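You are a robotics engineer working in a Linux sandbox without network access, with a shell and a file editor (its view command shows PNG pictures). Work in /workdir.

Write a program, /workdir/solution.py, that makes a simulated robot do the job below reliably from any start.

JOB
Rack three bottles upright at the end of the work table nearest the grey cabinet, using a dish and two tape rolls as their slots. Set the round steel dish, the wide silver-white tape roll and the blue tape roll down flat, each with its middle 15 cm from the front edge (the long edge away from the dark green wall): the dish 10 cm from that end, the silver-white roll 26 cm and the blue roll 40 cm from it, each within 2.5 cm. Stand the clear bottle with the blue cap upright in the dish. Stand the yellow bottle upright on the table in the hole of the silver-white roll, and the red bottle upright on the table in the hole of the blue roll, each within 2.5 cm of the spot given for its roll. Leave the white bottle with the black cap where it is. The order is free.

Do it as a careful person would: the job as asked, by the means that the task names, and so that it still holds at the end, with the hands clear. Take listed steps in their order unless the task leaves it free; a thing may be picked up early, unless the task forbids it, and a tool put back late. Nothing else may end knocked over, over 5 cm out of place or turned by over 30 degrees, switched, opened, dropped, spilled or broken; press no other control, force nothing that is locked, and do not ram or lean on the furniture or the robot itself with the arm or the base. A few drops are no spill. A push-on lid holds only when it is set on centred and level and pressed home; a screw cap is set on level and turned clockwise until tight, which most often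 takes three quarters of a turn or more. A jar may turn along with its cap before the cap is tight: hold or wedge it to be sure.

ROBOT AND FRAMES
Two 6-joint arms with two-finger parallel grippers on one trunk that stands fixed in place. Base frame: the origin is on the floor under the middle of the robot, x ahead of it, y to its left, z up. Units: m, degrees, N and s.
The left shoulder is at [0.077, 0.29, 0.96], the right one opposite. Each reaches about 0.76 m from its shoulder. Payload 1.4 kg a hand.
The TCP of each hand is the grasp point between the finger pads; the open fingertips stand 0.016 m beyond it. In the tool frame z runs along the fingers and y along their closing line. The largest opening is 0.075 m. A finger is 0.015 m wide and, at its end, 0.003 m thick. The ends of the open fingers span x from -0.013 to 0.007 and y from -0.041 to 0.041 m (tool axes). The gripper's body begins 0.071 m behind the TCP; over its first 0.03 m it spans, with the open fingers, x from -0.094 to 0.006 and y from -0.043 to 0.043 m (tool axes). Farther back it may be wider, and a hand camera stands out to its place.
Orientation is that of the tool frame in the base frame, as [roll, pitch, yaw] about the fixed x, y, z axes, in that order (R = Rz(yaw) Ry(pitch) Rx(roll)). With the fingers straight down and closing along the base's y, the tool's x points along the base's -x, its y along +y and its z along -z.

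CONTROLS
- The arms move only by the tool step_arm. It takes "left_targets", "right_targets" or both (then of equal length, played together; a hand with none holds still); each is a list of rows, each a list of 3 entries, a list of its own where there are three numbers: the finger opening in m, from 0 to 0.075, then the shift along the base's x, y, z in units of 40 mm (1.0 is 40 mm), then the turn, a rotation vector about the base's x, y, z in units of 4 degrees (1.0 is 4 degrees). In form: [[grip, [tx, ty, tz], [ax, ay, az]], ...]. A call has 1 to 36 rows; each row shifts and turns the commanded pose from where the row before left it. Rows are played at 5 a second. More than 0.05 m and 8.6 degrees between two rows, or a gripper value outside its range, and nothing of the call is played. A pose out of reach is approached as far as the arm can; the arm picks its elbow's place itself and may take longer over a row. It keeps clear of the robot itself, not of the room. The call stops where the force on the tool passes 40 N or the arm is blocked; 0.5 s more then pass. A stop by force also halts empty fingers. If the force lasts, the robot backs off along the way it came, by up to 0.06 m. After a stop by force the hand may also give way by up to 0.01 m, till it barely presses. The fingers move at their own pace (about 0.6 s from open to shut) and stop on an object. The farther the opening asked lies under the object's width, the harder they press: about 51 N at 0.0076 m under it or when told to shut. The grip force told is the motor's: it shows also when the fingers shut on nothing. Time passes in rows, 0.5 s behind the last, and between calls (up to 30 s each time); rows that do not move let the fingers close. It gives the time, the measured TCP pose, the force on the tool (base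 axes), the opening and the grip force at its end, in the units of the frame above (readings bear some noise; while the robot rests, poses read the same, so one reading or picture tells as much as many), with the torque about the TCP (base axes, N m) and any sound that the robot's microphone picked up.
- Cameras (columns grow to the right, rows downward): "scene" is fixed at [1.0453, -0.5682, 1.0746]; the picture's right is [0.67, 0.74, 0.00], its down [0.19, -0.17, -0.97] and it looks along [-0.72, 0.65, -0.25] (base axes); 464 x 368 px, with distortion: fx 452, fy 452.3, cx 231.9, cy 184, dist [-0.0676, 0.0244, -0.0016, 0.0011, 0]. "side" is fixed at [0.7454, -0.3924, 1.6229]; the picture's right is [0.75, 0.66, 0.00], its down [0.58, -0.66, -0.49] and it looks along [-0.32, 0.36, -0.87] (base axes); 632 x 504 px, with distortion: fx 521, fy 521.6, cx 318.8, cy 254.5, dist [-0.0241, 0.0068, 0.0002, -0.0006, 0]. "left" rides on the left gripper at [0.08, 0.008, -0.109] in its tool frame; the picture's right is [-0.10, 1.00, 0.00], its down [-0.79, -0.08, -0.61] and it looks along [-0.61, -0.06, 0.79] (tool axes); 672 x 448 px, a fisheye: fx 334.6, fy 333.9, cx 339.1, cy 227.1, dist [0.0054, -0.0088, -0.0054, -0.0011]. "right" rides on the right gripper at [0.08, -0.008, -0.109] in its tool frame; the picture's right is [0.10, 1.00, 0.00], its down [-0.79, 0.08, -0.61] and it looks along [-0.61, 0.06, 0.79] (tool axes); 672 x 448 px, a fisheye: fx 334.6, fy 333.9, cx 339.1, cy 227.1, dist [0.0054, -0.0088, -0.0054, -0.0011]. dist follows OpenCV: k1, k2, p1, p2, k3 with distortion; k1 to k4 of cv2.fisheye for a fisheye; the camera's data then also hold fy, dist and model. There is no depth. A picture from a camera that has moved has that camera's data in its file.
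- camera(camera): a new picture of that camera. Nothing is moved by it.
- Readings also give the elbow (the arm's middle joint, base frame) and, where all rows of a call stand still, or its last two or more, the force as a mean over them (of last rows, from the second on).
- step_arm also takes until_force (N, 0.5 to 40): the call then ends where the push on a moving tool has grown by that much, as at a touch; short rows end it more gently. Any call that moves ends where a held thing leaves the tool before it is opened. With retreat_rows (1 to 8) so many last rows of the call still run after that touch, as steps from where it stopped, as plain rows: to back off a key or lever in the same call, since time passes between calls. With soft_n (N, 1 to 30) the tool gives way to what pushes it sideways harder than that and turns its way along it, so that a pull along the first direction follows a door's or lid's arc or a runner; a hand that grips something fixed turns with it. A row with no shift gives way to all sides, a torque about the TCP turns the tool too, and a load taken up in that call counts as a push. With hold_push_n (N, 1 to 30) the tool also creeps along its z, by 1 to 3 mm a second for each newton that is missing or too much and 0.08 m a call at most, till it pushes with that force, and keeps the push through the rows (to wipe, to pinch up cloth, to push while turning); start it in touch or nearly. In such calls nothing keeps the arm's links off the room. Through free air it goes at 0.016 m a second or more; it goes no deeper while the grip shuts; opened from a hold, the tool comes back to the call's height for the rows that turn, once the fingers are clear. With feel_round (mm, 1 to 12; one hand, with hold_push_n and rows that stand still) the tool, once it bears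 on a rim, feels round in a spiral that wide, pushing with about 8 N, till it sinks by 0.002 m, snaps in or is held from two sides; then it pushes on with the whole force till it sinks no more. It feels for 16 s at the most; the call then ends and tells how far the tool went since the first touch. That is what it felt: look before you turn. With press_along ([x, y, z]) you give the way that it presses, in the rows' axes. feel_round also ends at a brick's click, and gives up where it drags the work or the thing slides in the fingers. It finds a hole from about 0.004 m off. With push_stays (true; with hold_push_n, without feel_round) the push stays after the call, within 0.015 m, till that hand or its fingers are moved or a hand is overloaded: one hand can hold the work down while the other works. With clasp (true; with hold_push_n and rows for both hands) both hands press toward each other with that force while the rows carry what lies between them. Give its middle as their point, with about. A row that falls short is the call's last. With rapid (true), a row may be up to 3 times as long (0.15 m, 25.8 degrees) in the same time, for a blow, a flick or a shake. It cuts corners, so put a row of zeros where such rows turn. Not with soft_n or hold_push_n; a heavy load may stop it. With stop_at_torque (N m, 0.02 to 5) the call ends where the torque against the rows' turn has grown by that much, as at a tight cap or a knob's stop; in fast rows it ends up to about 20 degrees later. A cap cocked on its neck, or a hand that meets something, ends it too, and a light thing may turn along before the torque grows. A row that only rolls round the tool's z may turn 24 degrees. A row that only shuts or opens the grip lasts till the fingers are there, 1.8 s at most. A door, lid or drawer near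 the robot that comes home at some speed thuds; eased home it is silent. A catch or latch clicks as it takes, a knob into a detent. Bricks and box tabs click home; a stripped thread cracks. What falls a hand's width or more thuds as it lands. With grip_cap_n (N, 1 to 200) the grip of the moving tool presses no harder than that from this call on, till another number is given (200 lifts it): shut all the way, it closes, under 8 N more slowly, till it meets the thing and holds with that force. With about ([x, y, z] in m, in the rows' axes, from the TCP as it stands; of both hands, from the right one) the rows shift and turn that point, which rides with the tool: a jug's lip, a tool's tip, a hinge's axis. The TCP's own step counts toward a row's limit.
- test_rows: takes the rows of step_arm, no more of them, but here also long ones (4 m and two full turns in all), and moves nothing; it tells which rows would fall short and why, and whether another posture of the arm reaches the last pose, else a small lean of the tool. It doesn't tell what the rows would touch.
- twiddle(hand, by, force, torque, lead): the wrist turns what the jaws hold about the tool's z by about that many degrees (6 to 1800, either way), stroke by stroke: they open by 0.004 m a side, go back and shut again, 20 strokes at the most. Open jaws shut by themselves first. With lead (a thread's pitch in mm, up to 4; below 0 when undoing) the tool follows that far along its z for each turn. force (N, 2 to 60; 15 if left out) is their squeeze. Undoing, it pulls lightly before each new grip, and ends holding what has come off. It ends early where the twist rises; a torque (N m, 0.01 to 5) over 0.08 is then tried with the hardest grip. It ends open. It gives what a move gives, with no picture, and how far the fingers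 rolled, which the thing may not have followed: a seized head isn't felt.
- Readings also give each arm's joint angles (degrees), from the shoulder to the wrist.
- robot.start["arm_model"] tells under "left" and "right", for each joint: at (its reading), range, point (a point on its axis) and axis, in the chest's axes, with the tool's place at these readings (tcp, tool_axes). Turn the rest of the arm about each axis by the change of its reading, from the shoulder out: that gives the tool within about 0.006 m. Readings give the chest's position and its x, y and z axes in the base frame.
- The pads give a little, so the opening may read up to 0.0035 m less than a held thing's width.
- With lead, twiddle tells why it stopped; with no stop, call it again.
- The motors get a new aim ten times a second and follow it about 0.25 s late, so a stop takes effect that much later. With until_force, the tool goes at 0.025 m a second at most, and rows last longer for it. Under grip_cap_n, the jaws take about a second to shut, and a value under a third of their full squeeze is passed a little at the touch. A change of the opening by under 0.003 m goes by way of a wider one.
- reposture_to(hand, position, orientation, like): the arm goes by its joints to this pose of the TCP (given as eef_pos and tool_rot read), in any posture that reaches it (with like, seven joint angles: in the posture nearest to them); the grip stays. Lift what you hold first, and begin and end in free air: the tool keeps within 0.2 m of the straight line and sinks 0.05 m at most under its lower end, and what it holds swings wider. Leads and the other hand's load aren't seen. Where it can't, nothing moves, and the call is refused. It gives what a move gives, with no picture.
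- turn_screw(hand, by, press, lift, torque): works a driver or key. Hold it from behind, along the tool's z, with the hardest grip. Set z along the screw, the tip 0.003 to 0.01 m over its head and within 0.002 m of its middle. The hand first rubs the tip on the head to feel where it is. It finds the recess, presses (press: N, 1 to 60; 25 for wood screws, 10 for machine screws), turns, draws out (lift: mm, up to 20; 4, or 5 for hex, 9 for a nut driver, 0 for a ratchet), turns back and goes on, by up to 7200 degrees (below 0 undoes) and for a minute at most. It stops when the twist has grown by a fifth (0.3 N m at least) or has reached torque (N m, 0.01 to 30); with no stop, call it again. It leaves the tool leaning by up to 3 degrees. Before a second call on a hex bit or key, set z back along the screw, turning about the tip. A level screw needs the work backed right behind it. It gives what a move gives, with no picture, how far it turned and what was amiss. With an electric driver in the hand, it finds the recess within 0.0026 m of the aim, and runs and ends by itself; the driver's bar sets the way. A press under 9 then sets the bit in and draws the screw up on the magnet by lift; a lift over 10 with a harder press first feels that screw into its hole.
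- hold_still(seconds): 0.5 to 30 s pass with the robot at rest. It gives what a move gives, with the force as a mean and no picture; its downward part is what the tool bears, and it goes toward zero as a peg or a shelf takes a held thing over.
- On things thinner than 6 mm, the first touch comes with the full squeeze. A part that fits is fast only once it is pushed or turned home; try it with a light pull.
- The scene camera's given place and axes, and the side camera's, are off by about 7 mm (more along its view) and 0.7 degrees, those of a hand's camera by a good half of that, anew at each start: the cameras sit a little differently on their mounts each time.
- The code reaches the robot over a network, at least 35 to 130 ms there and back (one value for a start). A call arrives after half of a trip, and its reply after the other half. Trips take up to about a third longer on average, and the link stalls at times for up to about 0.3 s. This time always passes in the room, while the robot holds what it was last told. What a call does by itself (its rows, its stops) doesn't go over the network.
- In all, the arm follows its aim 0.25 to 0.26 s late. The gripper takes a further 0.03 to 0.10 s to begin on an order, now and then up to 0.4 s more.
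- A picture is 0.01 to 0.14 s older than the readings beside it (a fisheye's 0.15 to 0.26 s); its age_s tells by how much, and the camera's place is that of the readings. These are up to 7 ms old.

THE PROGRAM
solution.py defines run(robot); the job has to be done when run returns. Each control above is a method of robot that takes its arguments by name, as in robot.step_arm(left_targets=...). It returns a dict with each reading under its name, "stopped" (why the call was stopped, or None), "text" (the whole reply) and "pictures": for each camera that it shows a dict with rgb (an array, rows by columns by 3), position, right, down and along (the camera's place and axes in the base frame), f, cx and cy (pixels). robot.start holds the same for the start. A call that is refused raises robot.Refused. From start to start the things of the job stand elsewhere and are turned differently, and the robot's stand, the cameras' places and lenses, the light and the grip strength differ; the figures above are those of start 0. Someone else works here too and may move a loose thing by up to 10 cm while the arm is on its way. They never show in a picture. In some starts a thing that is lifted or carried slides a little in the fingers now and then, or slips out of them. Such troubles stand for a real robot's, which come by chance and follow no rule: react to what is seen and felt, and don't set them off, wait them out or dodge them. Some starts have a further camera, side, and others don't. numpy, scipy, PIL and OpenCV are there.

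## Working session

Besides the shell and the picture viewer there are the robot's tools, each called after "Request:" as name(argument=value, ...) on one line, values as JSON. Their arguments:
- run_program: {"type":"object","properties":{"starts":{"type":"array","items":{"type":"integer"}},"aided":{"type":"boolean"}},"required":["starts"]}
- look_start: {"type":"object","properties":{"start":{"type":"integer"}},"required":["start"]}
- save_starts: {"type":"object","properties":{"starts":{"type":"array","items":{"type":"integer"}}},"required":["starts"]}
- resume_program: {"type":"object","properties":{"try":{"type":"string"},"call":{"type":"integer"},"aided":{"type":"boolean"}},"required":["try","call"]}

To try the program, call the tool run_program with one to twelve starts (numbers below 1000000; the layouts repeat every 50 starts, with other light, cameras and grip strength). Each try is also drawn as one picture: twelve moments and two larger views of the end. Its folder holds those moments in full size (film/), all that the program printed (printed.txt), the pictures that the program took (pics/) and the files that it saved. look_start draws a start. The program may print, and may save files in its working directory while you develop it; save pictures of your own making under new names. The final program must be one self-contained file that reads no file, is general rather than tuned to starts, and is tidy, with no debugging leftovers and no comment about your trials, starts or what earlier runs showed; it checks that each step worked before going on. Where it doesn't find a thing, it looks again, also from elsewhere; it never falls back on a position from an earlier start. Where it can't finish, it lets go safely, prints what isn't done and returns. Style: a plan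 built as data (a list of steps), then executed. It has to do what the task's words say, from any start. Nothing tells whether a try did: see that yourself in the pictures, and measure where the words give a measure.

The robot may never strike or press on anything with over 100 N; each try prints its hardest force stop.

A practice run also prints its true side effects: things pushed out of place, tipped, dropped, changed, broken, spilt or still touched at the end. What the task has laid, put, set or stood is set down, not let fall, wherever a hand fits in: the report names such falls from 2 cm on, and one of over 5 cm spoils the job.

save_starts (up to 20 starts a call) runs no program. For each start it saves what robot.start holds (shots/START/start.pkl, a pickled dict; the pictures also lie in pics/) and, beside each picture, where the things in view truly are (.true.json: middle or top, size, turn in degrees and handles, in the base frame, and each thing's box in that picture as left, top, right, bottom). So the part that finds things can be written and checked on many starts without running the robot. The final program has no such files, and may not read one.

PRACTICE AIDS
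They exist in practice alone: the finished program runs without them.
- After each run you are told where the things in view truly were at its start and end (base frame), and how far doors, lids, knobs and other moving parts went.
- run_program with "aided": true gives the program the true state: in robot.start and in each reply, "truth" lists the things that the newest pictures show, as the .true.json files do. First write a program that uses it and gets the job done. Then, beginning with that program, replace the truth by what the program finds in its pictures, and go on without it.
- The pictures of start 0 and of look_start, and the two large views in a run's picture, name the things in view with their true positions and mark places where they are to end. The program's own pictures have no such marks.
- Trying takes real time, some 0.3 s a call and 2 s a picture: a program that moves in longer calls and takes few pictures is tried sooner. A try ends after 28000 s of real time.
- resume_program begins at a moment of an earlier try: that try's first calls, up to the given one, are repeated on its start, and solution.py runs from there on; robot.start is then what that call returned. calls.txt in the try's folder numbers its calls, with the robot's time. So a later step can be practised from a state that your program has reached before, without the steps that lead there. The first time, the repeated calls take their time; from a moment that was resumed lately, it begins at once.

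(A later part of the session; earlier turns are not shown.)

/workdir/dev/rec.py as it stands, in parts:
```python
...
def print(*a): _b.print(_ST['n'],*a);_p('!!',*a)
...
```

Request:
run_program(starts=[36,37,38,39,40,41,42,43,44,45])

```text
start 36: the program ran to its end; ended at 390 s after 201 calls; force stops 0; side effects: none; picture: runs/021_start36/film.png
truly, at the start (base frame, m): steel parts dish middle [0.565, -0.11, 0.781], turned -90.0 degrees; work table middle [0.88, -0.425, 0.38], turned -90.0 degrees; distilled water bottle middle [0.41, 0.136, 0.844], turned 18.0 degrees; stock parts dish top [0.565, -0.11, 0.774], turned -90.0 degrees; duct tape middle [0.432, -0.268, 0.784], turned -4.0 degrees; guitar polish bottle middle [0.421, 0.019, 0.824], turned 48.0 degrees; masking tape middle [0.58, -0.26, 0.772], turned -90.0 degrees; string cleaner bottle middle [0.424, -0.063, 0.824], turned -91.0 degrees; bottle cap middle [0.41, 0.136, 0.923], turned 18.0 degrees; bottle cap middle [0.421, 0.019, 0.883], turned 48.0 degrees; bottle cap middle [0.424, -0.063, 0.883], turned -91.0 degrees; bottle cap middle [0.5, -0.38, 0.883], turned -90.0 degrees; fret polish bottle middle [0.5, -0.38, 0.824], turned -90.0 degrees
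truly, at the end (base frame, m): steel parts dish middle [0.534, 0.327, 0.781], turned -21.0 degrees; work table middle [0.88, -0.425, 0.38], turned -90.0 degrees; distilled water bottle middle [0.533, 0.327, 0.858], turned 50.0 degrees; stock parts dish top [0.534, 0.327, 0.774], turned -21.0 degrees; duct tape middle [0.531, 0.17, 0.784], turned 92.0 degrees; guitar polish bottle middle [0.534, 0.17, 0.824], turned 93.0 degrees; masking tape middle [0.532, 0.029, 0.772], turned -18.0 degrees; string cleaner bottle middle [0.538, 0.027, 0.824], turned -76.0 degrees; bottle cap middle [0.533, 0.327, 0.937], turned 50.0 degrees; bottle cap middle [0.534, 0.17, 0.883], turned 93.0 degrees; bottle cap middle [0.5, -0.38, 0.883], turned -90.0 degrees; fret polish bottle middle [0.5, -0.38, 0.824], turned -90.0 degrees; bottle cap middle [0.538, 0.027, 0.883], turned -76.0 degrees
truly, parts that move: tuner power button slides from 0 (shut) to 2 (open) mm: -0 at the start, -0 to -0 on the way, -0 at the end; capo lever turns from 0 (shut) to 30 (open) degrees: -0 at the start, -0 to -0 on the way, -0 at the end; winder chuck turns from 0 (shut) to 360 (open) degrees: -0 at the start, -0 to -0 on the way, -0 at the end; sanitiser lid turns from 0 (shut) to 100 (open) degrees: -0 at the start, -0 to -0 on the way, -0 at the end
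Planning again: the dish is not seen where it was expected
All three bottles are racked.

start 37: the program ran to its end; ended at 312 s after 169 calls; force stops 0; side effects: none; picture: runs/021_start37/film.png
truly, at the start (base frame, m): steel parts dish middle [0.465, -0.16, 0.781], turned -90.0 degrees; work table middle [0.78, -0.475, 0.38], turned -90.0 degrees; distilled water bottle middle [0.314, 0.093, 0.844], turned 96.0 degrees; stock parts dish top [0.465, -0.16, 0.774], turned -90.0 degrees; duct tape middle [0.35, -0.3, 0.784], turned -90.0 degrees; guitar polish bottle middle [0.383, -0.023, 0.824], turned 175.0 degrees; masking tape middle [0.48, -0.31, 0.772], turned -90.0 degrees; string cleaner bottle middle [0.326, -0.113, 0.824], turned -94.0 degrees; bottle cap middle [0.314, 0.093, 0.923], turned 96.0 degrees; bottle cap middle [0.383, -0.023, 0.883], turned 175.0 degrees; bottle cap middle [0.4, -0.43, 0.883], turned -90.0 degrees; bottle cap middle [0.326, -0.113, 0.883], turned -94.0 degrees; fret polish bottle middle [0.4, -0.43, 0.824], turned -90.0 degrees; bench tuner middle [0.61, 0.025, 0.777], turned -82.0 degrees; tuner power button middle [0.639, -0.007, 0.795], slid to -0.0 (shut 0.0, open 0.002); old string coil middle [0.63, 0.145, 0.762], turned -90.0 degrees
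truly, at the end (base frame, m): steel parts dish middle [0.433, 0.279, 0.781], turned -88.0 degrees; work table middle [0.78, -0.475, 0.38], turned -90.0 degrees; distilled water bottle middle [0.432, 0.279, 0.858], turned 142.0 degrees; stock parts dish top [0.433, 0.279, 0.774], turned -88.0 degrees; duct tape middle [0.431, 0.122, 0.784], turned -45.0 degrees; guitar polish bottle middle [0.433, 0.121, 0.824], turned -170.0 degrees; masking tape middle [0.431, -0.02, 0.772], turned -27.0 degrees; string cleaner bottle middle [0.434, -0.023, 0.824], turned -83.0 degrees; bottle cap middle [0.432, 0.279, 0.937], turned 142.0 degrees; bottle cap middle [0.4, -0.43, 0.883], turned -90.0 degrees; bottle cap middle [0.433, 0.121, 0.883], turned -170.0 degrees; fret polish bottle middle [0.4, -0.43, 0.824], turned -90.0 degrees; bottle cap middle [0.434, -0.023, 0.883], turned -83.0 degrees; old string coil middle [0.6, 0.245, 0.762], turned -90.0 degrees; old string coil middle [0.63, 0.145, 0.762], turned -90.0 degrees
truly, parts that move: tuner power button slides from 0 (shut) to 2 (open) mm: -0 at the start, -0 to -0 on the way, -0 at the end; capo lever turns from 0 (shut) to 30 (open) degrees: -0 at the start, -0 to -0 on the way, -0 at the end; winder chuck turns from 0 (shut) to 360 (open) degrees: -0 at the start, -0 to -0 on the way, -0 at the end; winder trigger slides from 0 (shut) to 4 (open) mm: -0 at the start, -0 to -0 on the way, -0 at the end; sanitiser lid turns from 0 (shut) to 100 (open) degrees: -0 at the start, -0 to -0 on the way, -0 at the end
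All three bottles are racked.

start 38: the program ran to its end; ended at 296 s after 164 calls; force stops 0; side effects: none; picture: runs/021_start38/film.png
truly, at the start (base frame, m): steel parts dish middle [0.515, -0.06, 0.781], turned -90.0 degrees; work table middle [0.83, -0.375, 0.38], turned -90.0 degrees; distilled water bottle middle [0.428, 0.249, 0.844], turned 162.0 degrees; stock parts dish top [0.515, -0.06, 0.774], turned -90.0 degrees; duct tape middle [0.389, -0.219, 0.784], turned -94.0 degrees; guitar polish bottle middle [0.398, 0.057, 0.824], turned -114.0 degrees; masking tape middle [0.53, -0.21, 0.772], turned -90.0 degrees; string cleaner bottle middle [0.391, -0.041, 0.824], turned 129.0 degrees; bottle cap middle [0.391, -0.041, 0.883], turned 129.0 degrees; bottle cap middle [0.398, 0.057, 0.883], turned -114.0 degrees; bottle cap middle [0.428, 0.249, 0.923], turned 162.0 degrees; bottle cap middle [0.45, -0.33, 0.883], turned -90.0 degrees; fret polish bottle middle [0.45, -0.33, 0.824], turned -90.0 degrees; bench tuner middle [0.66, 0.125, 0.777], turned -82.0 degrees; tuner power button middle [0.689, 0.093, 0.795], slid to -0.0 (shut 0.0, open 0.002); old string coil middle [0.68, 0.245, 0.762], turned -90.0 degrees
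truly, at the end (base frame, m): steel parts dish middle [0.484, 0.378, 0.781], turned -6.0 degrees; work table middle [0.83, -0.375, 0.38], turned -90.0 degrees; distilled water bottle middle [0.485, 0.38, 0.858], turned -168.0 degrees; stock parts dish top [0.484, 0.378, 0.774], turned -6.0 degrees; duct tape middle [0.482, 0.221, 0.784], turned -46.0 degrees; guitar polish bottle middle [0.484, 0.222, 0.824], turned -115.0 degrees; masking tape middle [0.482, 0.08, 0.772], turned -90.0 degrees; string cleaner bottle middle [0.484, 0.079, 0.824], turned 144.0 degrees; bottle cap middle [0.485, 0.38, 0.937], turned -168.0 degrees; bottle cap middle [0.484, 0.222, 0.883], turned -115.0 degrees; bottle cap middle [0.484, 0.079, 0.883], turned 144.0 degrees; bottle cap middle [0.45, -0.33, 0.883], turned -90.0 degrees; fret polish bottle middle [0.45, -0.33, 0.824], turned -90.0 degrees; old string coil middle [0.65, 0.345, 0.762], turned -90.0 degrees
truly, parts that move: tuner power button slides from 0 (shut) to 2 (open) mm: -0 at the start, -0 to -0 on the way, -0 at the end; winder direction switch slides from -2 (shut) to 2 (open) mm: -2 at the start, -2 to -2 on the way, -2 at the end; capo lever turns from 0 (shut) to 30 (open) degrees: -0 at the start, -0 to -0 on the way, -0 at the end; winder chuck turns from 0 (shut) to 360 (open) degrees: -0 at the start, -0 to -0 on the way, -0 at the end; sanitiser lid turns from 0 (shut) to 100 (open) degrees: -0 at the start, -0 to -0 on the way, -0 at the end
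All three bottles are racked.

start 39: the program ran to its end; ended at 316 s after 170 calls; force stops 0; side effects: none; picture: runs/021_start39/film.png
truly, at the start (base frame, m): steel parts dish middle [0.465, -0.11, 0.781], turned -90.0 degrees; work table middle [0.78, -0.425, 0.38], turned -90.0 degrees; distilled water bottle middle [0.335, 0.183, 0.844], turned -112.0 degrees; stock parts dish top [0.465, -0.11, 0.774], turned -90.0 degrees; duct tape middle [0.35, -0.25, 0.784], turned -90.0 degrees; guitar polish bottle middle [0.355, 0.006, 0.824], turned -23.0 degrees; masking tape middle [0.48, -0.26, 0.772], turned -90.0 degrees; string cleaner bottle middle [0.322, -0.14, 0.824], turned -42.0 degrees; bottle cap middle [0.335, 0.183, 0.923], turned -112.0 degrees; bottle cap middle [0.355, 0.006, 0.883], turned -23.0 degrees; bottle cap middle [0.4, -0.38, 0.883], turned -90.0 degrees; fret polish bottle middle [0.4, -0.38, 0.824], turned -90.0 degrees; bottle cap middle [0.322, -0.14, 0.883], turned -42.0 degrees; bench tuner middle [0.61, 0.075, 0.777], turned -82.0 degrees; old string coil middle [0.6, 0.295, 0.762], turned -90.0 degrees; old string coil middle [0.63, 0.195, 0.762], turned -90.0 degrees
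truly, at the end (base frame, m): steel parts dish middle [0.434, 0.326, 0.781], turned -4.0 degrees; work table middle [0.78, -0.425, 0.38], turned -90.0 degrees; distilled water bottle middle [0.434, 0.324, 0.858], turned -80.0 degrees; stock parts dish top [0.434, 0.326, 0.774], turned -4.0 degrees; duct tape middle [0.43, 0.17, 0.784], turned -30.0 degrees; guitar polish bottle middle [0.428, 0.17, 0.824], turned 0.0 degrees; masking tape middle [0.431, 0.031, 0.772], turned -59.0 degrees; string cleaner bottle middle [0.433, 0.033, 0.824], turned -27.0 degrees; bottle cap middle [0.434, 0.324, 0.937], turned -80.0 degrees; bottle cap middle [0.428, 0.17, 0.883], turned 0.0 degrees; bottle cap middle [0.4, -0.38, 0.883], turned -90.0 degrees; fret polish bottle middle [0.4, -0.38, 0.824], turned -90.0 degrees; bottle cap middle [0.433, 0.033, 0.883], turned -27.0 degrees; old string coil middle [0.6, 0.295, 0.762], turned -90.0 degrees; old string coil middle [0.63, 0.195, 0.762], turned -90.0 degrees; bench tuner middle [0.61, 0.075, 0.777], turned -82.0 degrees
truly, parts that move: tuner power button slides from 0 (shut) to 2 (open) mm: -0 at the start, -0 to -0 on the way, -0 at the end; capo lever turns from 0 (shut) to 30 (open) degrees: -0 at the start, -0 to -0 on the way, -0 at the end; winder chuck turns from 0 (shut) to 360 (open) degrees: -0 at the start, -0 to -0 on the way, -0 at the end; sanitiser lid turns from 0 (shut) to 100 (open) degrees: -0 at the start, -0 to -0 on the way, -0 at the end
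Planning again: the silver roll is not seen where it was expected
All three bottles are racked.

start 40: the program ran to its end; ended at 332 s after 169 calls; force stops 0; side effects: none; picture: runs/021_start40/film.png
truly, at the start (base frame, m): steel parts dish middle [0.515, -0.16, 0.781], turned -90.0 degrees; work table middle [0.83, -0.475, 0.38], turned -90.0 degrees; distilled water bottle middle [0.411, 0.088, 0.844], turned 96.0 degrees; stock parts dish top [0.515, -0.16, 0.774], turned -90.0 degrees; duct tape middle [0.39, -0.333, 0.784], turned 178.0 degrees; guitar polish bottle middle [0.392, -0.092, 0.824], turned -17.0 degrees; masking tape middle [0.53, -0.31, 0.772], turned -90.0 degrees; string cleaner bottle middle [0.356, -0.163, 0.824], turned -163.0 degrees; bottle cap middle [0.356, -0.163, 0.883], turned -163.0 degrees; bottle cap middle [0.411, 0.088, 0.923], turned 96.0 degrees; bottle cap middle [0.392, -0.092, 0.883], turned -17.0 degrees; bottle cap middle [0.45, -0.43, 0.883], turned -90.0 degrees; fret polish bottle middle [0.45, -0.43, 0.824], turned -90.0 degrees; bench tuner middle [0.66, 0.025, 0.777], turned -82.0 degrees
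truly, at the end (base frame, m): steel parts dish middle [0.484, 0.279, 0.781], turned -29.0 degrees; work table middle [0.83, -0.475, 0.38], turned -90.0 degrees; distilled water bottle middle [0.486, 0.273, 0.858], turned 127.0 degrees; stock parts dish top [0.484, 0.279, 0.774], turned -29.0 degrees; duct tape middle [0.48, 0.122, 0.784], turned -123.0 degrees; guitar polish bottle middle [0.484, 0.122, 0.824], turned 59.0 degrees; masking tape middle [0.482, -0.019, 0.772], turned -59.0 degrees; string cleaner bottle middle [0.486, -0.016, 0.824], turned -163.0 degrees; bottle cap middle [0.486, 0.273, 0.937], turned 127.0 degrees; bottle cap middle [0.484, 0.122, 0.883], turned 59.0 degrees; bottle cap middle [0.45, -0.43, 0.883], turned -90.0 degrees; fret polish bottle middle [0.45, -0.43, 0.824], turned -90.0 degrees; bottle cap middle [0.486, -0.016, 0.883], turned -163.0 degrees; old string coil middle [0.65, 0.245, 0.762], turned -90.0 degrees
truly, parts that move: tuner power button slides from 0 (shut) to 2 (open) mm: -0 at the start, -0 to -0 on the way, -0 at the end; capo lever turns from 0 (shut) to 30 (open) degrees: -0 at the start, -0 to -0 on the way, -0 at the end; winder chuck turns from 0 (shut) to 360 (open) degrees: -0 at the start, -0 to -0 on the way, -0 at the end; sanitiser lid turns from 0 (shut) to 100 (open) degrees: -0 at the start, -0 to -0 on the way, -0 at the end
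All three bottles are racked.

start 41: the program ran to its end; ended at 302 s after 165 calls; force stops 0; side effects: none; picture: runs/021_start41/film.png
truly, at the start (base frame, m): steel parts dish middle [0.465, -0.06, 0.781], turned -90.0 degrees; work table middle [0.78, -0.375, 0.38], turned -90.0 degrees; distilled water bottle middle [0.356, 0.135, 0.844], turned -43.0 degrees; stock parts dish top [0.465, -0.06, 0.774], turned -90.0 degrees; duct tape middle [0.35, -0.2, 0.784], turned -90.0 degrees; guitar polish bottle middle [0.349, 0.05, 0.824], turned -7.0 degrees; masking tape middle [0.48, -0.21, 0.772], turned -90.0 degrees; string cleaner bottle middle [0.333, -0.054, 0.824], turned 112.0 degrees; bottle cap middle [0.356, 0.135, 0.923], turned -43.0 degrees; bottle cap middle [0.333, -0.054, 0.883], turned 112.0 degrees; bottle cap middle [0.349, 0.05, 0.883], turned -7.0 degrees; bottle cap middle [0.4, -0.33, 0.883], turned -90.0 degrees; fret polish bottle middle [0.4, -0.33, 0.824], turned -90.0 degrees; bench tuner middle [0.61, 0.125, 0.777], turned -82.0 degrees; tuner power button middle [0.639, 0.093, 0.795], slid to -0.0 (shut 0.0, open 0.002); old string coil middle [0.63, 0.245, 0.762], turned -90.0 degrees
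truly, at the end (base frame, m): steel parts dish middle [0.433, 0.38, 0.781], turned 7.0 degrees; work table middle [0.78, -0.375, 0.38], turned -90.0 degrees; distilled water bottle middle [0.431, 0.379, 0.858], turned 3.0 degrees; stock parts dish top [0.433, 0.38, 0.774], turned 7.0 degrees; duct tape middle [0.433, 0.221, 0.784], turned -43.0 degrees; guitar polish bottle middle [0.435, 0.221, 0.824], turned 8.0 degrees; masking tape middle [0.433, 0.078, 0.772], turned -88.0 degrees; string cleaner bottle middle [0.436, 0.078, 0.824], turned 130.0 degrees; bottle cap middle [0.431, 0.379, 0.937], turned 3.0 degrees; bottle cap middle [0.435, 0.221, 0.883], turned 8.0 degrees; bottle cap middle [0.436, 0.078, 0.883], turned 130.0 degrees; bottle cap middle [0.4, -0.33, 0.883], turned -90.0 degrees; fret polish bottle middle [0.4, -0.33, 0.824], turned -90.0 degrees; old string coil middle [0.6, 0.345, 0.762], turned -90.0 degrees; old string coil middle [0.63, 0.245, 0.762], turned -90.0 degrees; bench tuner middle [0.61, 0.125, 0.777], turned -82.0 degrees
truly, parts that move: tuner power button slides from 0 (shut) to 2 (open) mm: -0 at the start, -0 to -0 on the way, -0 at the end; winder chuck turns from 0 (shut) to 360 (open) degrees: -0 at the start, -0 to -0 on the way, -0 at the end; sanitiser lid turns from 0 (shut) to 100 (open) degrees: -0 at the start, -0 to -0 on the way, -0 at the end
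Planning again: the dish is not seen where it was expected
All three bottles are racked.

start 42: the program ran to its end; ended at 321 s after 173 calls; force stops 0; side effects: none; picture: runs/021_start42/film.png
truly, at the start (base frame, m): steel parts dish middle [0.465, -0.11, 0.781], turned -90.0 degrees; work table middle [0.78, -0.425, 0.38], turned -90.0 degrees; distilled water bottle middle [0.368, 0.144, 0.844], turned 64.0 degrees; stock parts dish top [0.465, -0.11, 0.774], turned -90.0 degrees; duct tape middle [0.35, -0.25, 0.784], turned -90.0 degrees; guitar polish bottle middle [0.349, 0.025, 0.824], turned -76.0 degrees; masking tape middle [0.48, -0.26, 0.772], turned -90.0 degrees; string cleaner bottle middle [0.351, -0.15, 0.824], turned -4.0 degrees; bottle cap middle [0.351, -0.15, 0.883], turned -4.0 degrees; bottle cap middle [0.368, 0.144, 0.923], turned 64.0 degrees; bottle cap middle [0.349, 0.025, 0.883], turned -76.0 degrees; bottle cap middle [0.4, -0.38, 0.883], turned -90.0 degrees; fret polish bottle middle [0.4, -0.38, 0.824], turned -90.0 degrees; tuner power button middle [0.639, 0.043, 0.795], slid to -0.0 (shut 0.0, open 0.002); bench tuner middle [0.61, 0.075, 0.777], turned -82.0 degrees
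truly, at the end (base frame, m): steel parts dish middle [0.435, 0.33, 0.781], turned -61.0 degrees; work table middle [0.78, -0.425, 0.38], turned -90.0 degrees; distilled water bottle middle [0.432, 0.328, 0.858], turned 94.0 degrees; stock parts dish top [0.435, 0.33, 0.774], turned -61.0 degrees; duct tape middle [0.431, 0.169, 0.784], turned -43.0 degrees; guitar polish bottle middle [0.435, 0.17, 0.824], turned -46.0 degrees; masking tape middle [0.433, 0.029, 0.772], turned -57.0 degrees; string cleaner bottle middle [0.435, 0.031, 0.824], turned 11.0 degrees; bottle cap middle [0.432, 0.328, 0.937], turned 94.0 degrees; bottle cap middle [0.435, 0.17, 0.883], turned -46.0 degrees; bottle cap middle [0.4, -0.38, 0.883], turned -90.0 degrees; fret polish bottle middle [0.4, -0.38, 0.824], turned -90.0 degrees; bottle cap middle [0.435, 0.031, 0.883], turned 11.0 degrees; old string coil middle [0.6, 0.295, 0.762], turned -90.0 degrees; old string coil middle [0.63, 0.195, 0.762], turned -90.0 degrees; bench tuner middle [0.61, 0.075, 0.777], turned -82.0 degrees
truly, parts that move: tuner power button slides from 0 (shut) to 2 (open) mm: -0 at the start, -0 to -0 on the way, -0 at the end; capo lever turns from 0 (shut) to 30 (open) degrees: -0 at the start, -0 to -0 on the way, -0 at the end; winder chuck turns from 0 (shut) to 360 (open) degrees: -0 at the start, -0 to -0 on the way, -0 at the end; sanitiser lid turns from 0 (shut) to 100 (open) degrees: -0 at the start, -0 to -0 on the way, -0 at the end; winder direction switch slides from -2 (shut) to 2 (open) mm: -2 at the start, -2 to -2 on the way, -2 at the end
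Planning again: the dish is not seen where it was expected
All three bottles are racked.

start 43: the program ran to its end; ended at 317 s after 161 calls; force stops 0; side effects: none; picture: runs/021_start43/film.png
truly, at the start (base frame, m): steel parts dish middle [0.515, -0.16, 0.781], turned -90.0 degrees; work table middle [0.83, -0.475, 0.38], turned -90.0 degrees; distilled water bottle middle [0.37, 0.068, 0.844], turned -133.0 degrees; stock parts dish top [0.515, -0.16, 0.774], turned -90.0 degrees; duct tape middle [0.382, -0.326, 0.784], turned 101.0 degrees; guitar polish bottle middle [0.391, -0.066, 0.824], turned -52.0 degrees; masking tape middle [0.53, -0.31, 0.772], turned -90.0 degrees; string cleaner bottle middle [0.371, -0.153, 0.824], turned 98.0 degrees; bottle cap middle [0.37, 0.068, 0.923], turned -133.0 degrees; bottle cap middle [0.391, -0.066, 0.883], turned -52.0 degrees; bottle cap middle [0.45, -0.43, 0.883], turned -90.0 degrees; bottle cap middle [0.371, -0.153, 0.883], turned 98.0 degrees; fret polish bottle middle [0.45, -0.43, 0.824], turned -90.0 degrees
truly, at the end (base frame, m): steel parts dish middle [0.481, 0.277, 0.781], turned -32.0 degrees; work table middle [0.83, -0.475, 0.38], turned -90.0 degrees; distilled water bottle middle [0.48, 0.277, 0.858], turned -103.0 degrees; stock parts dish top [0.481, 0.277, 0.774], turned -32.0 degrees; duct tape middle [0.48, 0.12, 0.784], turned 160.0 degrees; guitar polish bottle middle [0.483, 0.119, 0.824], turned 7.0 degrees; masking tape middle [0.482, -0.02, 0.772], turned -90.0 degrees; string cleaner bottle middle [0.485, -0.019, 0.824], turned 99.0 degrees; bottle cap middle [0.48, 0.277, 0.937], turned -103.0 degrees; bottle cap middle [0.45, -0.43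, 0.883], turned -90.0 degrees; bottle cap middle [0.483, 0.119, 0.883], turned 7.0 degrees; fret polish bottle middle [0.45, -0.43, 0.824], turned -90.0 degrees; bottle cap middle [0.485, -0.019, 0.883], turned 99.0 degrees; old string coil middle [0.65, 0.245, 0.762], turned -90.0 degrees
truly, parts that move: tuner power button slides from 0 (shut) to 2 (open) mm: -0 at the start, -0 to -0 on the way, -0 at the end; capo lever turns from 0 (shut) to 30 (open) degrees: -0 at the start, -0 to -0 on the way, -0 at the end; winder chuck turns from 0 (shut) to 360 (open) degrees: -0 at the start, -0 to -0 on the way, -0 at the end; winder direction switch slides from -2 (shut) to 2 (open) mm: -2 at the start, -2 to -2 on the way, -2 at the end; sanitiser lid turns from 0 (shut) to 100 (open) degrees: -0 at the start, -0 to -0 on the way, -0 at the end
All three bottles are racked.

start 44: the program ran to its end; ended at 437 s after 238 calls; force stops 0; side effects: none; picture: runs/021_start44/film.png
truly, at the start (base frame, m): steel parts dish middle [0.565, -0.11, 0.781], turned -90.0 degrees; work table middle [0.88, -0.425, 0.38], turned -90.0 degrees; distilled water bottle middle [0.413, 0.158, 0.844], turned -38.0 degrees; stock parts dish top [0.565, -0.11, 0.774], turned -90.0 degrees; duct tape middle [0.437, -0.269, 0.784], turned -104.0 degrees; guitar polish bottle middle [0.408, 0.009, 0.824], turned -34.0 degrees; masking tape middle [0.58, -0.26, 0.772], turned -90.0 degrees; string cleaner bottle middle [0.403, -0.101, 0.824], turned 135.0 degrees; bottle cap middle [0.413, 0.158, 0.923], turned -38.0 degrees; bottle cap middle [0.408, 0.009, 0.883], turned -34.0 degrees; bottle cap middle [0.5, -0.38, 0.883], turned -90.0 degrees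; bottle cap middle [0.403, -0.101, 0.883], turned 135.0 degrees; fret polish bottle middle [0.5, -0.38, 0.824], turned -90.0 degrees
truly, at the end (base frame, m): steel parts dish middle [0.533, 0.329, 0.781], turned -80.0 degrees; work table middle [0.88, -0.425, 0.38], turned -90.0 degrees; distilled water bottle middle [0.532, 0.331, 0.858], turned -24.0 degrees; stock parts dish top [0.533, 0.329, 0.774], turned -80.0 degrees; duct tape middle [0.53, 0.17, 0.784], turned 5.0 degrees; guitar polish bottle middle [0.534, 0.168, 0.824], turned -19.0 degrees; masking tape middle [0.532, 0.029, 0.772], turned -87.0 degrees; string cleaner bottle middle [0.535, 0.027, 0.824], turned 150.0 degrees; bottle cap middle [0.532, 0.331, 0.937], turned -24.0 degrees; bottle cap middle [0.534, 0.168, 0.883], turned -19.0 degrees; bottle cap middle [0.5, -0.38, 0.883], turned -90.0 degrees; fret polish bottle middle [0.5, -0.38, 0.824], turned -90.0 degrees; bottle cap middle [0.535, 0.027, 0.883], turned 150.0 degrees
truly, parts that move: tuner power button slides from 0 (shut) to 2 (open) mm: -0 at the start, -0 to -0 on the way, -0 at the end; capo lever turns from 0 (shut) to 30 (open) degrees: -0 at the start, -0 to -0 on the way, -0 at the end; winder chuck turns from 0 (shut) to 360 (open) degrees: -0 at the start, -0 to -0 on the way, -0 at the end; sanitiser lid turns from 0 (shut) to 100 (open) degrees: -0 at the start, -0 to -0 on the way, -0 at the end; winder direction switch slides from -2 (shut) to 2 (open) mm: -2 at the start, -2 to -2 on the way, -2 at the end; sanitiser start button slides from 0 (shut) to 1 (open) mm: -0 at the start, -0 to -0 on the way, -0 at the end
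Planning again: the dish is not seen where it was expected
Planning again: the left arm stopped in row 12 (left hand): the held thing left the tool; the commanded pose is now the measured one
Planning again: the right arm stopped in row 8 (right hand): the held thing left the tool; the commanded pose is now the measured one
All three bottles are racked.

start 45: the program ran to its end; ended at 327 s after 170 calls; force stops 0; side effects: none; picture: runs/021_start45/film.png
truly, at the start (base frame, m): steel parts dish middle [0.501, -0.107, 0.781], turned 93.0 degrees; work table middle [0.83, -0.425, 0.38], turned -90.0 degrees; distilled water bottle middle [0.376, 0.084, 0.844], turned -75.0 degrees; stock parts dish top [0.501, -0.107, 0.774], turned 93.0 degrees; duct tape middle [0.392, -0.271, 0.784], turned 104.0 degrees; guitar polish bottle middle [0.364, -0.066, 0.824], turned -31.0 degrees; masking tape middle [0.53, -0.26, 0.772], turned -90.0 degrees; string cleaner bottle middle [0.381, -0.159, 0.824], turned 20.0 degrees; bottle cap middle [0.376, 0.084, 0.923], turned -75.0 degrees; bottle cap middle [0.381, -0.159, 0.883], turned 20.0 degrees; bottle cap middle [0.364, -0.066, 0.883], turned -31.0 degrees; bottle cap middle [0.45, -0.38, 0.883], turned -90.0 degrees; fret polish bottle middle [0.45, -0.38, 0.824], turned -90.0 degrees; bench tuner middle [0.66, 0.075, 0.777], turned -82.0 degrees; old string coil middle [0.65, 0.295, 0.762], turned -90.0 degrees; old string coil middle [0.68, 0.195, 0.762], turned -90.0 degrees
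truly, at the end (base frame, m): steel parts dish middle [0.484, 0.327, 0.781], turned 139.0 degrees; work table middle [0.83, -0.425, 0.38], turned -90.0 degrees; distilled water bottle middle [0.484, 0.327, 0.858], turned -45.0 degrees; stock parts dish top [0.484, 0.327, 0.774], turned 139.0 degrees; duct tape middle [0.485, 0.173, 0.784], turned 150.0 degrees; guitar polish bottle middle [0.487, 0.173, 0.824], turned 29.0 degrees; masking tape middle [0.482, 0.03, 0.772], turned -31.0 degrees; string cleaner bottle middle [0.483, 0.034, 0.824], turned 34.0 degrees; bottle cap middle [0.484, 0.327, 0.937], turned -45.0 degrees; bottle cap middle [0.487, 0.173, 0.883], turned 29.0 degrees; bottle cap middle [0.45, -0.38, 0.883], turned -90.0 degrees; fret polish bottle middle [0.45, -0.38, 0.824], turned -90.0 degrees; bottle cap middle [0.483, 0.034, 0.883], turned 34.0 degrees; old string coil middle [0.65, 0.295, 0.762], turned -90.0 degrees
truly, parts that move: tuner power button slides from 0 (shut) to 2 (open) mm: -0 at the start, -0 to -0 on the way, -0 at the end; capo lever turns from 0 (shut) to 30 (open) degrees: -0 at the start, -0 to -0 on the way, -0 at the end; winder chuck turns from 0 (shut) to 360 (open) degrees: -0 at the start, -0 to -0 on the way, -0 at the end; sanitiser lid turns from 0 (shut) to 100 (open) degrees: -0 at the start, -0 to -0 on the way, -0 at the end
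All three bottles are racked.
```

```bash
cd /workdir; ls runs/021_start44 runs/021_start44/film; cat runs/021_start44/printed.txt | cut -c1-200; grep -n -i -E 'left the tool|thud' runs/021_start44/calls.txt | cut -c1-300; python3 - <<'E'
import numpy as np
# table centre; dish, clear, silver, yellow, blue, red (true end places, from the run's report)
R={36:((.88,-.425),[(.534,.327),(.533,.327),(.531,.17),(.534,.17),(.532,.029),(.538,.027)]),
37:((.78,-.475),[(.433,.279),(.432,.279),(.431,.122),(.433,.121),(.431,-.02),(.434,-.023)]),
38:((.83,-.375),[(.484,.378),(.485,.38),(.482,.221),(.484,.222),(.482,.08),(.484,.079)]),
39:((.78,-.425),[(.434,.326),(.434,.324),(.43,.17),(.428,.17),(.431,.031),(.433,.033)]),
40:((.83,-.475),[(.484,.279),(.486,.273),(.48,.122),(.484,.122),(.482,-.019),(.486,-.016)]),
41:((.78,-.375),[(.433,.38),(.431,.379),(.433,.221),(.435,.221),(.433,.078),(.436,.078)]),
42:((.78,-.425),[(.435,.33),(.432,.328),(.431,.169),(.435,.17),(.433,.029),(.435,.031)]),
43:((.83,-.475),[(.481,.277),(.48,.277),(.48,.12),(.483,.119),(.482,-.02),(.485,-.019)]),
44:((.88,-.425),[(.533,.329),(.532,.331),(.53,.17),(.534,.168),(.532,.029),(.535,.027)]),
45:((.83,-.425),[(.484,.327),(.484,.327),(.485,.173),(.487,.173),(.482,.03),(.483,.034)])}
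for s,(c,P) in R.items():
    print(s,[round(np.hypot(p[0]-c[0]+.35,p[1]-c[1]-.855+v)*1e3) for p,v in zip(P,(.1,.1,.26,.26,.4,.4))])
E
```

```text
runs/021_start44:
calls.txt
film
film.png
pics
printed.txt
solution.py

runs/021_start44/film:
00_0s.png
01_28s.png
02_52s.png
03_85s.png
04_106s.png
05_129s.png
06_163s.png
07_190s.png
08_239s.png
09_323s.png
10_393s.png
11_437s.png
Planning again: the dish is not seen where it was expected
Planning again: the left arm stopped in row 12 (left hand): the held thing left the tool; the commanded pose is now the measured one
Planning again: the right arm stopped in row 8 (right hand): the held thing left the tool; the commanded pose is now the measured one
All three bottles are racked.
36 [5, 4, 1, 4, 2, 9]
37 [3, 2, 2, 3, 1, 5]
38 [4, 5, 2, 4, 2, 4]
39 [6, 7, 0, 2, 1, 4]
40 [4, 9, 2, 4, 2, 7]
41 [3, 1, 3, 5, 4, 6]
42 [5, 3, 1, 5, 3, 5]
43 [3, 3, 0, 3, 2, 5]
44 [3, 2, 0, 4, 2, 6]
45 [5, 5, 6, 8, 2, 5]
```

View /workdir/runs/021_start44/film.png

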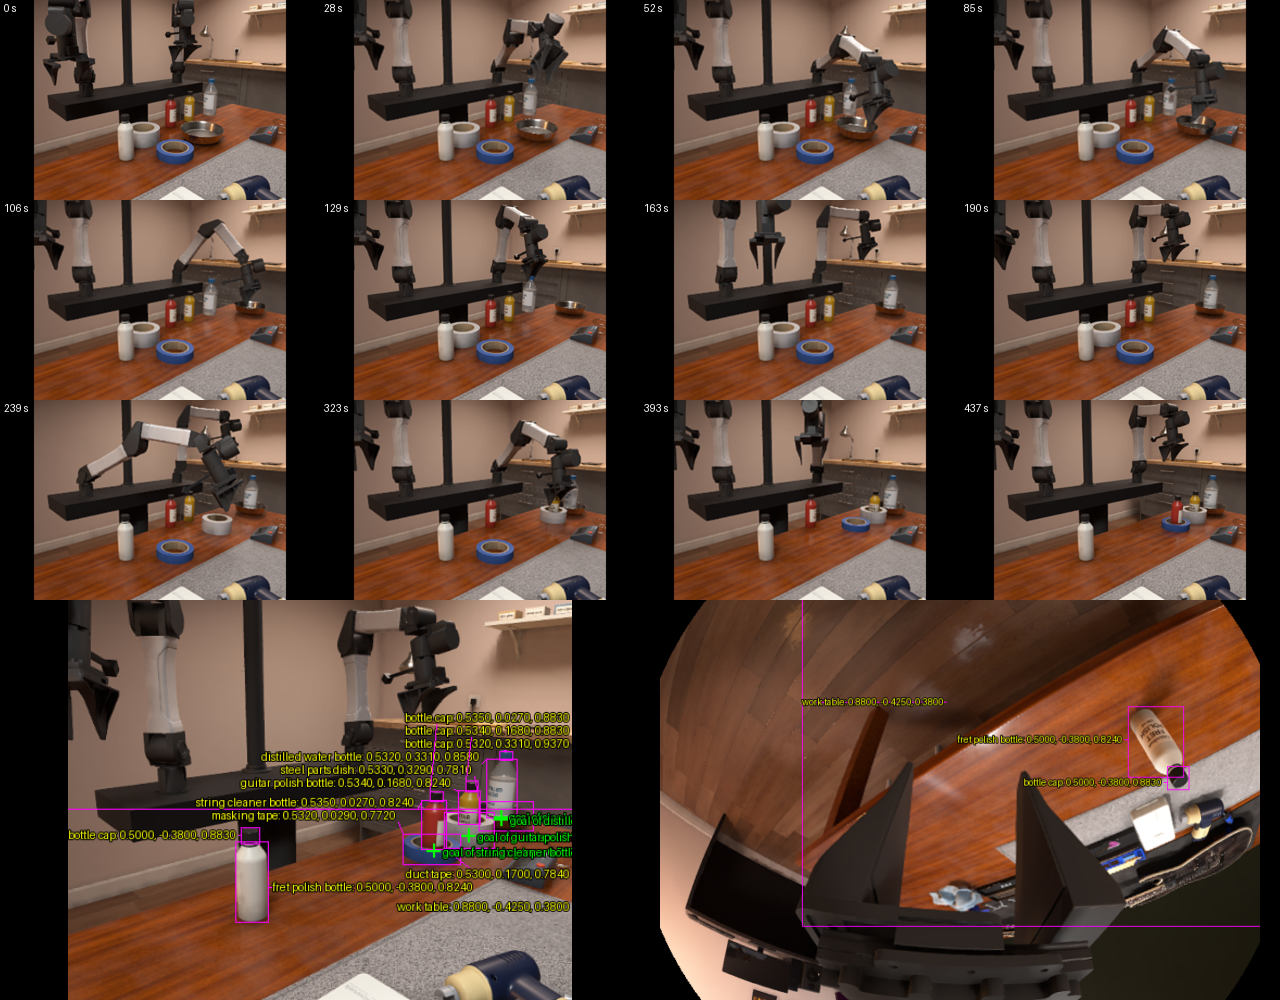

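```bash
cd /workdir; sed -n 1,100p runs/021_start44/calls.txt | cut -c1-110 | grep -v camera | head -70; ls runs/021_start44/pics | grep png | tr '\n' ' ' | cut -c1-1500
```

```text
1 8.6 s step_arm
2 11.6 s step_arm
6 18.8 s step_arm
8 22.3 s step_arm
10 28.0 s step_arm
11 32.8 s step_arm
15 39.6 s step_arm
17 42.9 s step_arm
19 46.5 s step_arm
21 48.6 s step_arm
22 49.9 s step_arm
23 51.9 s step_arm
24 53.9 s step_arm
27 57.8 s step_arm
28 61.6 s step_arm
29 66.5 s step_arm
33 73.0 s step_arm
35 76.9 s step_arm
37 80.0 s step_arm
39 82.0 s step_arm
40 83.3 s step_arm
41 85.3 s step_arm
42 87.2 s step_arm
45 93.1 s step_arm
47 95.1 s step_arm
48 97.6 s step_arm
50 99.8 s step_arm
51 101.5 s step_arm
52 103.3 s step_arm
53 105.0 s step_arm
54 106.4 s step_arm
55 107.7 s step_arm
56 109.1 s step_arm
58 112.0 s step_arm
60 117.4 s step_arm
62 120.2 s step_arm
64 123.5 s step_arm
66 125.7 s step_arm
67 127.2 s step_arm
68 129.2 s step_arm
71 135.0 s step_arm
73 138.2 s step_arm
75 140.3 s step_arm
76 142.0 s step_arm
77 143.8 s step_arm
78 145.5 s step_arm
79 147.3 s step_arm
80 148.4 s step_arm
81 149.8 s step_arm
82 151.5 s step_arm
84 154.3 s step_arm
86 158.8 s step_arm
87 162.5 s step_arm
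89 165.9 s step_arm
91 169.3 s step_arm
93 171.3 s step_arm
94 172.9 s step_arm
95 175.1 s step_arm
98 178.5 s step_arm
99 182.2 s step_arm
100 186.4 s step_arm
000_left.png 000_right.png 000_scene.png 000_side.png 004_scene.png 005_side.png 006_left.png 009_left.png 011_left.png 015_scene.png 016_side.png 017_left.png 020_left.png 022_left.png 025_left.png 031_scene.png 032_left.png 037_scene.png 038_side.png 039_left.png 042_left.png 044_left.png 047_left.png 053_scene.png 054_left.png 057_left.png 060_left.png 070_left.png 072_left.png 075_left.png 078_left.png 080_left.png 085_scene.png 086_left.png 088_left.png 091_left.png 101_left.png 104_left.png 108_right.png 110_right.png 112_right.png 117_scene.png 118_right.png 124_scene.png 125_side.png 126_left.png 129_right.png 132_right.png 134_right.png 138_scene.png 139_right.png 141_right.png 143_right.png 153_right.png 156_right.png 160_left.png 162_left.png 164_left.png 168_scene.png 169_left.png 171_left.png 173_left.png 181_left.png 183_left.png 185_left.png 187_left.png 190_left.png 194_scene.png 195_left.png 197_left.png 200_left.png 208_left.png 210_left.png 214_right.png 216_right.png 218_right.png 222_scene.png 223_right.png 225_right.png 228_right.png 237_right.png 239_right.png 243_left.png 245_left.png 247_left.png 251_scene.png 252_left.png 254_left.png 256_left.png 263_left.png 266_left.png 269_scene.png 270_side.png 271_left.png 
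```

Request:
run_program(starts=[46,47,48,49])

```text
start 46: the program ran to its end; ended at 327 s after 169 calls; force stops 0; side effects: none; picture: runs/022_start46/film.png
truly, at the start (base frame, m): steel parts dish middle [0.515, -0.11, 0.781], turned -90.0 degrees; work table middle [0.83, -0.425, 0.38], turned -90.0 degrees; distilled water bottle middle [0.412, 0.148, 0.844], turned 110.0 degrees; stock parts dish top [0.515, -0.11, 0.774], turned -90.0 degrees; duct tape middle [0.4, -0.25, 0.784], turned -90.0 degrees; guitar polish bottle middle [0.411, 0.055, 0.824], turned 172.0 degrees; masking tape middle [0.53, -0.26, 0.772], turned -90.0 degrees; string cleaner bottle middle [0.357, -0.085, 0.824], turned 97.0 degrees; bottle cap middle [0.357, -0.085, 0.883], turned 97.0 degrees; bottle cap middle [0.412, 0.148, 0.923], turned 110.0 degrees; bottle cap middle [0.411, 0.055, 0.883], turned 172.0 degrees; bottle cap middle [0.45, -0.38, 0.883], turned -90.0 degrees; fret polish bottle middle [0.45, -0.38, 0.824], turned -90.0 degrees; bench tuner middle [0.66, 0.075, 0.777], turned -82.0 degrees; tuner power button middle [0.689, 0.043, 0.795], slid to -0.0 (shut 0.0, open 0.002); old string coil middle [0.68, 0.195, 0.762], turned -90.0 degrees
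truly, at the end (base frame, m): steel parts dish middle [0.484, 0.329, 0.781], turned -44.0 degrees; work table middle [0.83, -0.425, 0.38], turned -90.0 degrees; distilled water bottle middle [0.485, 0.329, 0.858], turned 140.0 degrees; stock parts dish top [0.484, 0.329, 0.774], turned -44.0 degrees; duct tape middle [0.484, 0.173, 0.784], turned -62.0 degrees; guitar polish bottle middle [0.485, 0.173, 0.824], turned -173.0 degrees; masking tape middle [0.482, 0.029, 0.772], turned -89.0 degrees; string cleaner bottle middle [0.485, 0.028, 0.824], turned 111.0 degrees; bottle cap middle [0.485, 0.329, 0.937], turned 140.0 degrees; bottle cap middle [0.485, 0.173, 0.883], turned -173.0 degrees; bottle cap middle [0.45, -0.38, 0.883], turned -90.0 degrees; fret polish bottle middle [0.45, -0.38, 0.824], turned -90.0 degrees; bottle cap middle [0.485, 0.028, 0.883], turned 111.0 degrees; old string coil middle [0.65, 0.295, 0.762], turned -90.0 degrees
truly, parts that move: tuner power button slides from 0 (shut) to 2 (open) mm: -0 at the start, -0 to -0 on the way, -0 at the end; winder chuck turns from 0 (shut) to 360 (open) degrees: -0 at the start, -0 to -0 on the way, -0 at the end; capo lever turns from 0 (shut) to 30 (open) degrees: -0 at the start, -0 to -0 on the way, -0 at the end; sanitiser lid turns from 0 (shut) to 100 (open) degrees: -0 at the start, -0 to -0 on the way, -0 at the end; sanitiser start button slides from 0 (shut) to 1 (open) mm: -0 at the start, -0 to -0 on the way, -0 at the end
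All three bottles are racked.

start 47: the program ran to its end; ended at 305 s after 160 calls; force stops 0; side effects: none; picture: runs/022_start47/film.png
truly, at the start (base frame, m): steel parts dish middle [0.451, -0.082, 0.781], turned -95.0 degrees; work table middle [0.78, -0.425, 0.38], turned -90.0 degrees; distilled water bottle middle [0.32, 0.195, 0.844], turned -67.0 degrees; stock parts dish top [0.451, -0.082, 0.774], turned -95.0 degrees; duct tape middle [0.35, -0.25, 0.784], turned -90.0 degrees; guitar polish bottle middle [0.317, -0.033, 0.824], turned 58.0 degrees; masking tape middle [0.48, -0.26, 0.772], turned -90.0 degrees; string cleaner bottle middle [0.308, -0.138, 0.824], turned -107.0 degrees; bottle cap middle [0.32, 0.195, 0.923], turned -67.0 degrees; bottle cap middle [0.308, -0.138, 0.883], turned -107.0 degrees; bottle cap middle [0.317, -0.033, 0.883], turned 58.0 degrees; bottle cap middle [0.4, -0.38, 0.883], turned -90.0 degrees; fret polish bottle middle [0.4, -0.38, 0.824], turned -90.0 degrees; bench tuner middle [0.61, 0.075, 0.777], turned -82.0 degrees; old string coil middle [0.63, 0.195, 0.762], turned -90.0 degrees; old string coil middle [0.6, 0.295, 0.762], turned -90.0 degrees
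truly, at the end (base frame, m): steel parts dish middle [0.435, 0.327, 0.781], turned -33.0 degrees; work table middle [0.78, -0.425, 0.38], turned -90.0 degrees; distilled water bottle middle [0.433, 0.327, 0.858], turned -52.0 degrees; stock parts dish top [0.435, 0.327, 0.774], turned -33.0 degrees; duct tape middle [0.431, 0.172, 0.784], turned -29.0 degrees; guitar polish bottle middle [0.432, 0.171, 0.824], turned 73.0 degrees; masking tape middle [0.431, 0.031, 0.772], turned -53.0 degrees; string cleaner bottle middle [0.432, 0.032, 0.824], turned -91.0 degrees; bottle cap middle [0.433, 0.327, 0.937], turned -52.0 degrees; bottle cap middle [0.432, 0.171, 0.883], turned 73.0 degrees; bottle cap middle [0.4, -0.38, 0.883], turned -90.0 degrees; fret polish bottle middle [0.4, -0.38, 0.824], turned -90.0 degrees; bottle cap middle [0.432, 0.032, 0.883], turned -91.0 degrees; old string coil middle [0.6, 0.295, 0.762], turned -90.0 degrees; old string coil middle [0.63, 0.195, 0.762], turned -90.0 degrees; bench tuner middle [0.61, 0.075, 0.777], turned -82.0 degrees
truly, parts that move: tuner power button slides from 0 (shut) to 2 (open) mm: -0 at the start, -0 to -0 on the way, -0 at the end; capo lever turns from 0 (shut) to 30 (open) degrees: -0 at the start, -0 to -0 on the way, -0 at the end; winder chuck turns from 0 (shut) to 360 (open) degrees: -0 at the start, -0 to -0 on the way, -0 at the end; sanitiser lid turns from 0 (shut) to 100 (open) degrees: -0 at the start, -0 to -0 on the way, -0 at the end; winder direction switch slides from -2 (shut) to 2 (open) mm: -2 at the start, -2 to -2 on the way, -2 at the end
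All three bottles are racked.

start 48: the program ran to its end; ended at 335 s after 178 calls; force stops 0; side effects: none; picture: runs/022_start48/film.png
truly, at the start (base frame, m): steel parts dish middle [0.502, -0.074, 0.781], turned 73.0 degrees; work table middle [0.83, -0.425, 0.38], turned -90.0 degrees; distilled water bottle middle [0.405, 0.105, 0.844], turned 11.0 degrees; stock parts dish top [0.502, -0.074, 0.774], turned 73.0 degrees; duct tape middle [0.4, -0.25, 0.784], turned -90.0 degrees; guitar polish bottle middle [0.361, -0.057, 0.824], turned -176.0 degrees; masking tape middle [0.53, -0.26, 0.772], turned -90.0 degrees; string cleaner bottle middle [0.358, -0.144, 0.824], turned 34.0 degrees; bottle cap middle [0.405, 0.105, 0.923], turned 11.0 degrees; bottle cap middle [0.358, -0.144, 0.883], turned 34.0 degrees; bottle cap middle [0.361, -0.057, 0.883], turned -176.0 degrees; bottle cap middle [0.45, -0.38, 0.883], turned -90.0 degrees; fret polish bottle middle [0.45, -0.38, 0.824], turned -90.0 degrees; bench tuner middle [0.66, 0.075, 0.777], turned -82.0 degrees; tuner power button middle [0.689, 0.043, 0.795], slid to -0.0 (shut 0.0, open 0.002); old string coil middle [0.68, 0.195, 0.762], turned -90.0 degrees
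truly, at the end (base frame, m): steel parts dish middle [0.485, 0.326, 0.781], turned 120.0 degrees; work table middle [0.83, -0.425, 0.38], turned -90.0 degrees; distilled water bottle middle [0.486, 0.327, 0.858], turned 39.0 degrees; stock parts dish top [0.485, 0.326, 0.774], turned 120.0 degrees; duct tape middle [0.483, 0.173, 0.784], turned -27.0 degrees; guitar polish bottle middle [0.484, 0.174, 0.824], turned -115.0 degrees; masking tape middle [0.482, 0.031, 0.772], turned -60.0 degrees; string cleaner bottle middle [0.483, 0.034, 0.824], turned 49.0 degrees; bottle cap middle [0.486, 0.327, 0.937], turned 39.0 degrees; bottle cap middle [0.484, 0.174, 0.883], turned -115.0 degrees; bottle cap middle [0.45, -0.38, 0.883], turned -90.0 degrees; fret polish bottle middle [0.45, -0.38, 0.824], turned -90.0 degrees; bottle cap middle [0.483, 0.034, 0.883], turned 49.0 degrees; old string coil middle [0.65, 0.295, 0.762], turned -90.0 degrees
truly, parts that move: tuner power button slides from 0 (shut) to 2 (open) mm: -0 at the start, -0 to -0 on the way, -0 at the end; capo lever turns from 0 (shut) to 30 (open) degrees: -0 at the start, -0 to -0 on the way, -0 at the end; winder chuck turns from 0 (shut) to 360 (open) degrees: -0 at the start, -0 to -0 on the way, -0 at the end; sanitiser lid turns from 0 (shut) to 100 (open) degrees: -0 at the start, -0 to -0 on the way, -0 at the end
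Planning again: the blue roll is not seen where it was expected
All three bottles are racked.

start 49: the program ran to its end; ended at 308 s after 164 calls; force stops 0; side effects: none; picture: runs/022_start49/film.png
truly, at the start (base frame, m): steel parts dish middle [0.465, -0.11, 0.781], turned -90.0 degrees; work table middle [0.78, -0.425, 0.38], turned -90.0 degrees; distilled water bottle middle [0.334, 0.031, 0.844], turned -18.0 degrees; stock parts dish top [0.465, -0.11, 0.774], turned -90.0 degrees; duct tape middle [0.35, -0.25, 0.784], turned -90.0 degrees; guitar polish bottle middle [0.347, -0.053, 0.824], turned 18.0 degrees; masking tape middle [0.48, -0.26, 0.772], turned -90.0 degrees; string cleaner bottle middle [0.343, -0.14, 0.824], turned 129.0 degrees; bottle cap middle [0.343, -0.14, 0.883], turned 129.0 degrees; bottle cap middle [0.334, 0.031, 0.923], turned -18.0 degrees; bottle cap middle [0.347, -0.053, 0.883], turned 18.0 degrees; bottle cap middle [0.4, -0.38, 0.883], turned -90.0 degrees; fret polish bottle middle [0.4, -0.38, 0.824], turned -90.0 degrees; bench tuner middle [0.61, 0.075, 0.777], turned -82.0 degrees
truly, at the end (base frame, m): steel parts dish middle [0.433, 0.326, 0.781], turned -5.0 degrees; work table middle [0.78, -0.425, 0.38], turned -90.0 degrees; distilled water bottle middle [0.43, 0.328, 0.858], turned 27.0 degrees; stock parts dish top [0.433, 0.326, 0.774], turned -5.0 degrees; duct tape middle [0.43, 0.17, 0.784], turned -92.0 degrees; guitar polish bottle middle [0.431, 0.171, 0.824], turned 92.0 degrees; masking tape middle [0.433, 0.03, 0.772], turned -42.0 degrees; string cleaner bottle middle [0.434, 0.031, 0.824], turned 144.0 degrees; bottle cap middle [0.43, 0.328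, 0.937], turned 27.0 degrees; bottle cap middle [0.431, 0.171, 0.883], turned 92.0 degrees; bottle cap middle [0.4, -0.38, 0.883], turned -90.0 degrees; fret polish bottle middle [0.4, -0.38, 0.824], turned -90.0 degrees; bottle cap middle [0.434, 0.031, 0.883], turned 144.0 degrees; old string coil middle [0.6, 0.295, 0.762], turned -90.0 degrees; old string coil middle [0.63, 0.195, 0.762], turned -90.0 degrees; bench tuner middle [0.61, 0.075, 0.777], turned -82.0 degrees
truly, parts that move: tuner power button slides from 0 (shut) to 2 (open) mm: -0 at the start, -0 to -0 on the way, -0 at the end; capo lever turns from 0 (shut) to 30 (open) degrees: -0 at the start, -0 to -0 on the way, -0 at the end; winder chuck turns from 0 (shut) to 360 (open) degrees: -0 at the start, -0 to -0 on the way, -0 at the end; sanitiser lid turns from 0 (shut) to 100 (open) degrees: -0 at the start, -0 to -0 on the way, -0 at the end; winder direction switch slides from -2 (shut) to 2 (open) mm: -2 at the start, -2 to -2 on the way, -2 at the end
All three bottles are racked.
```

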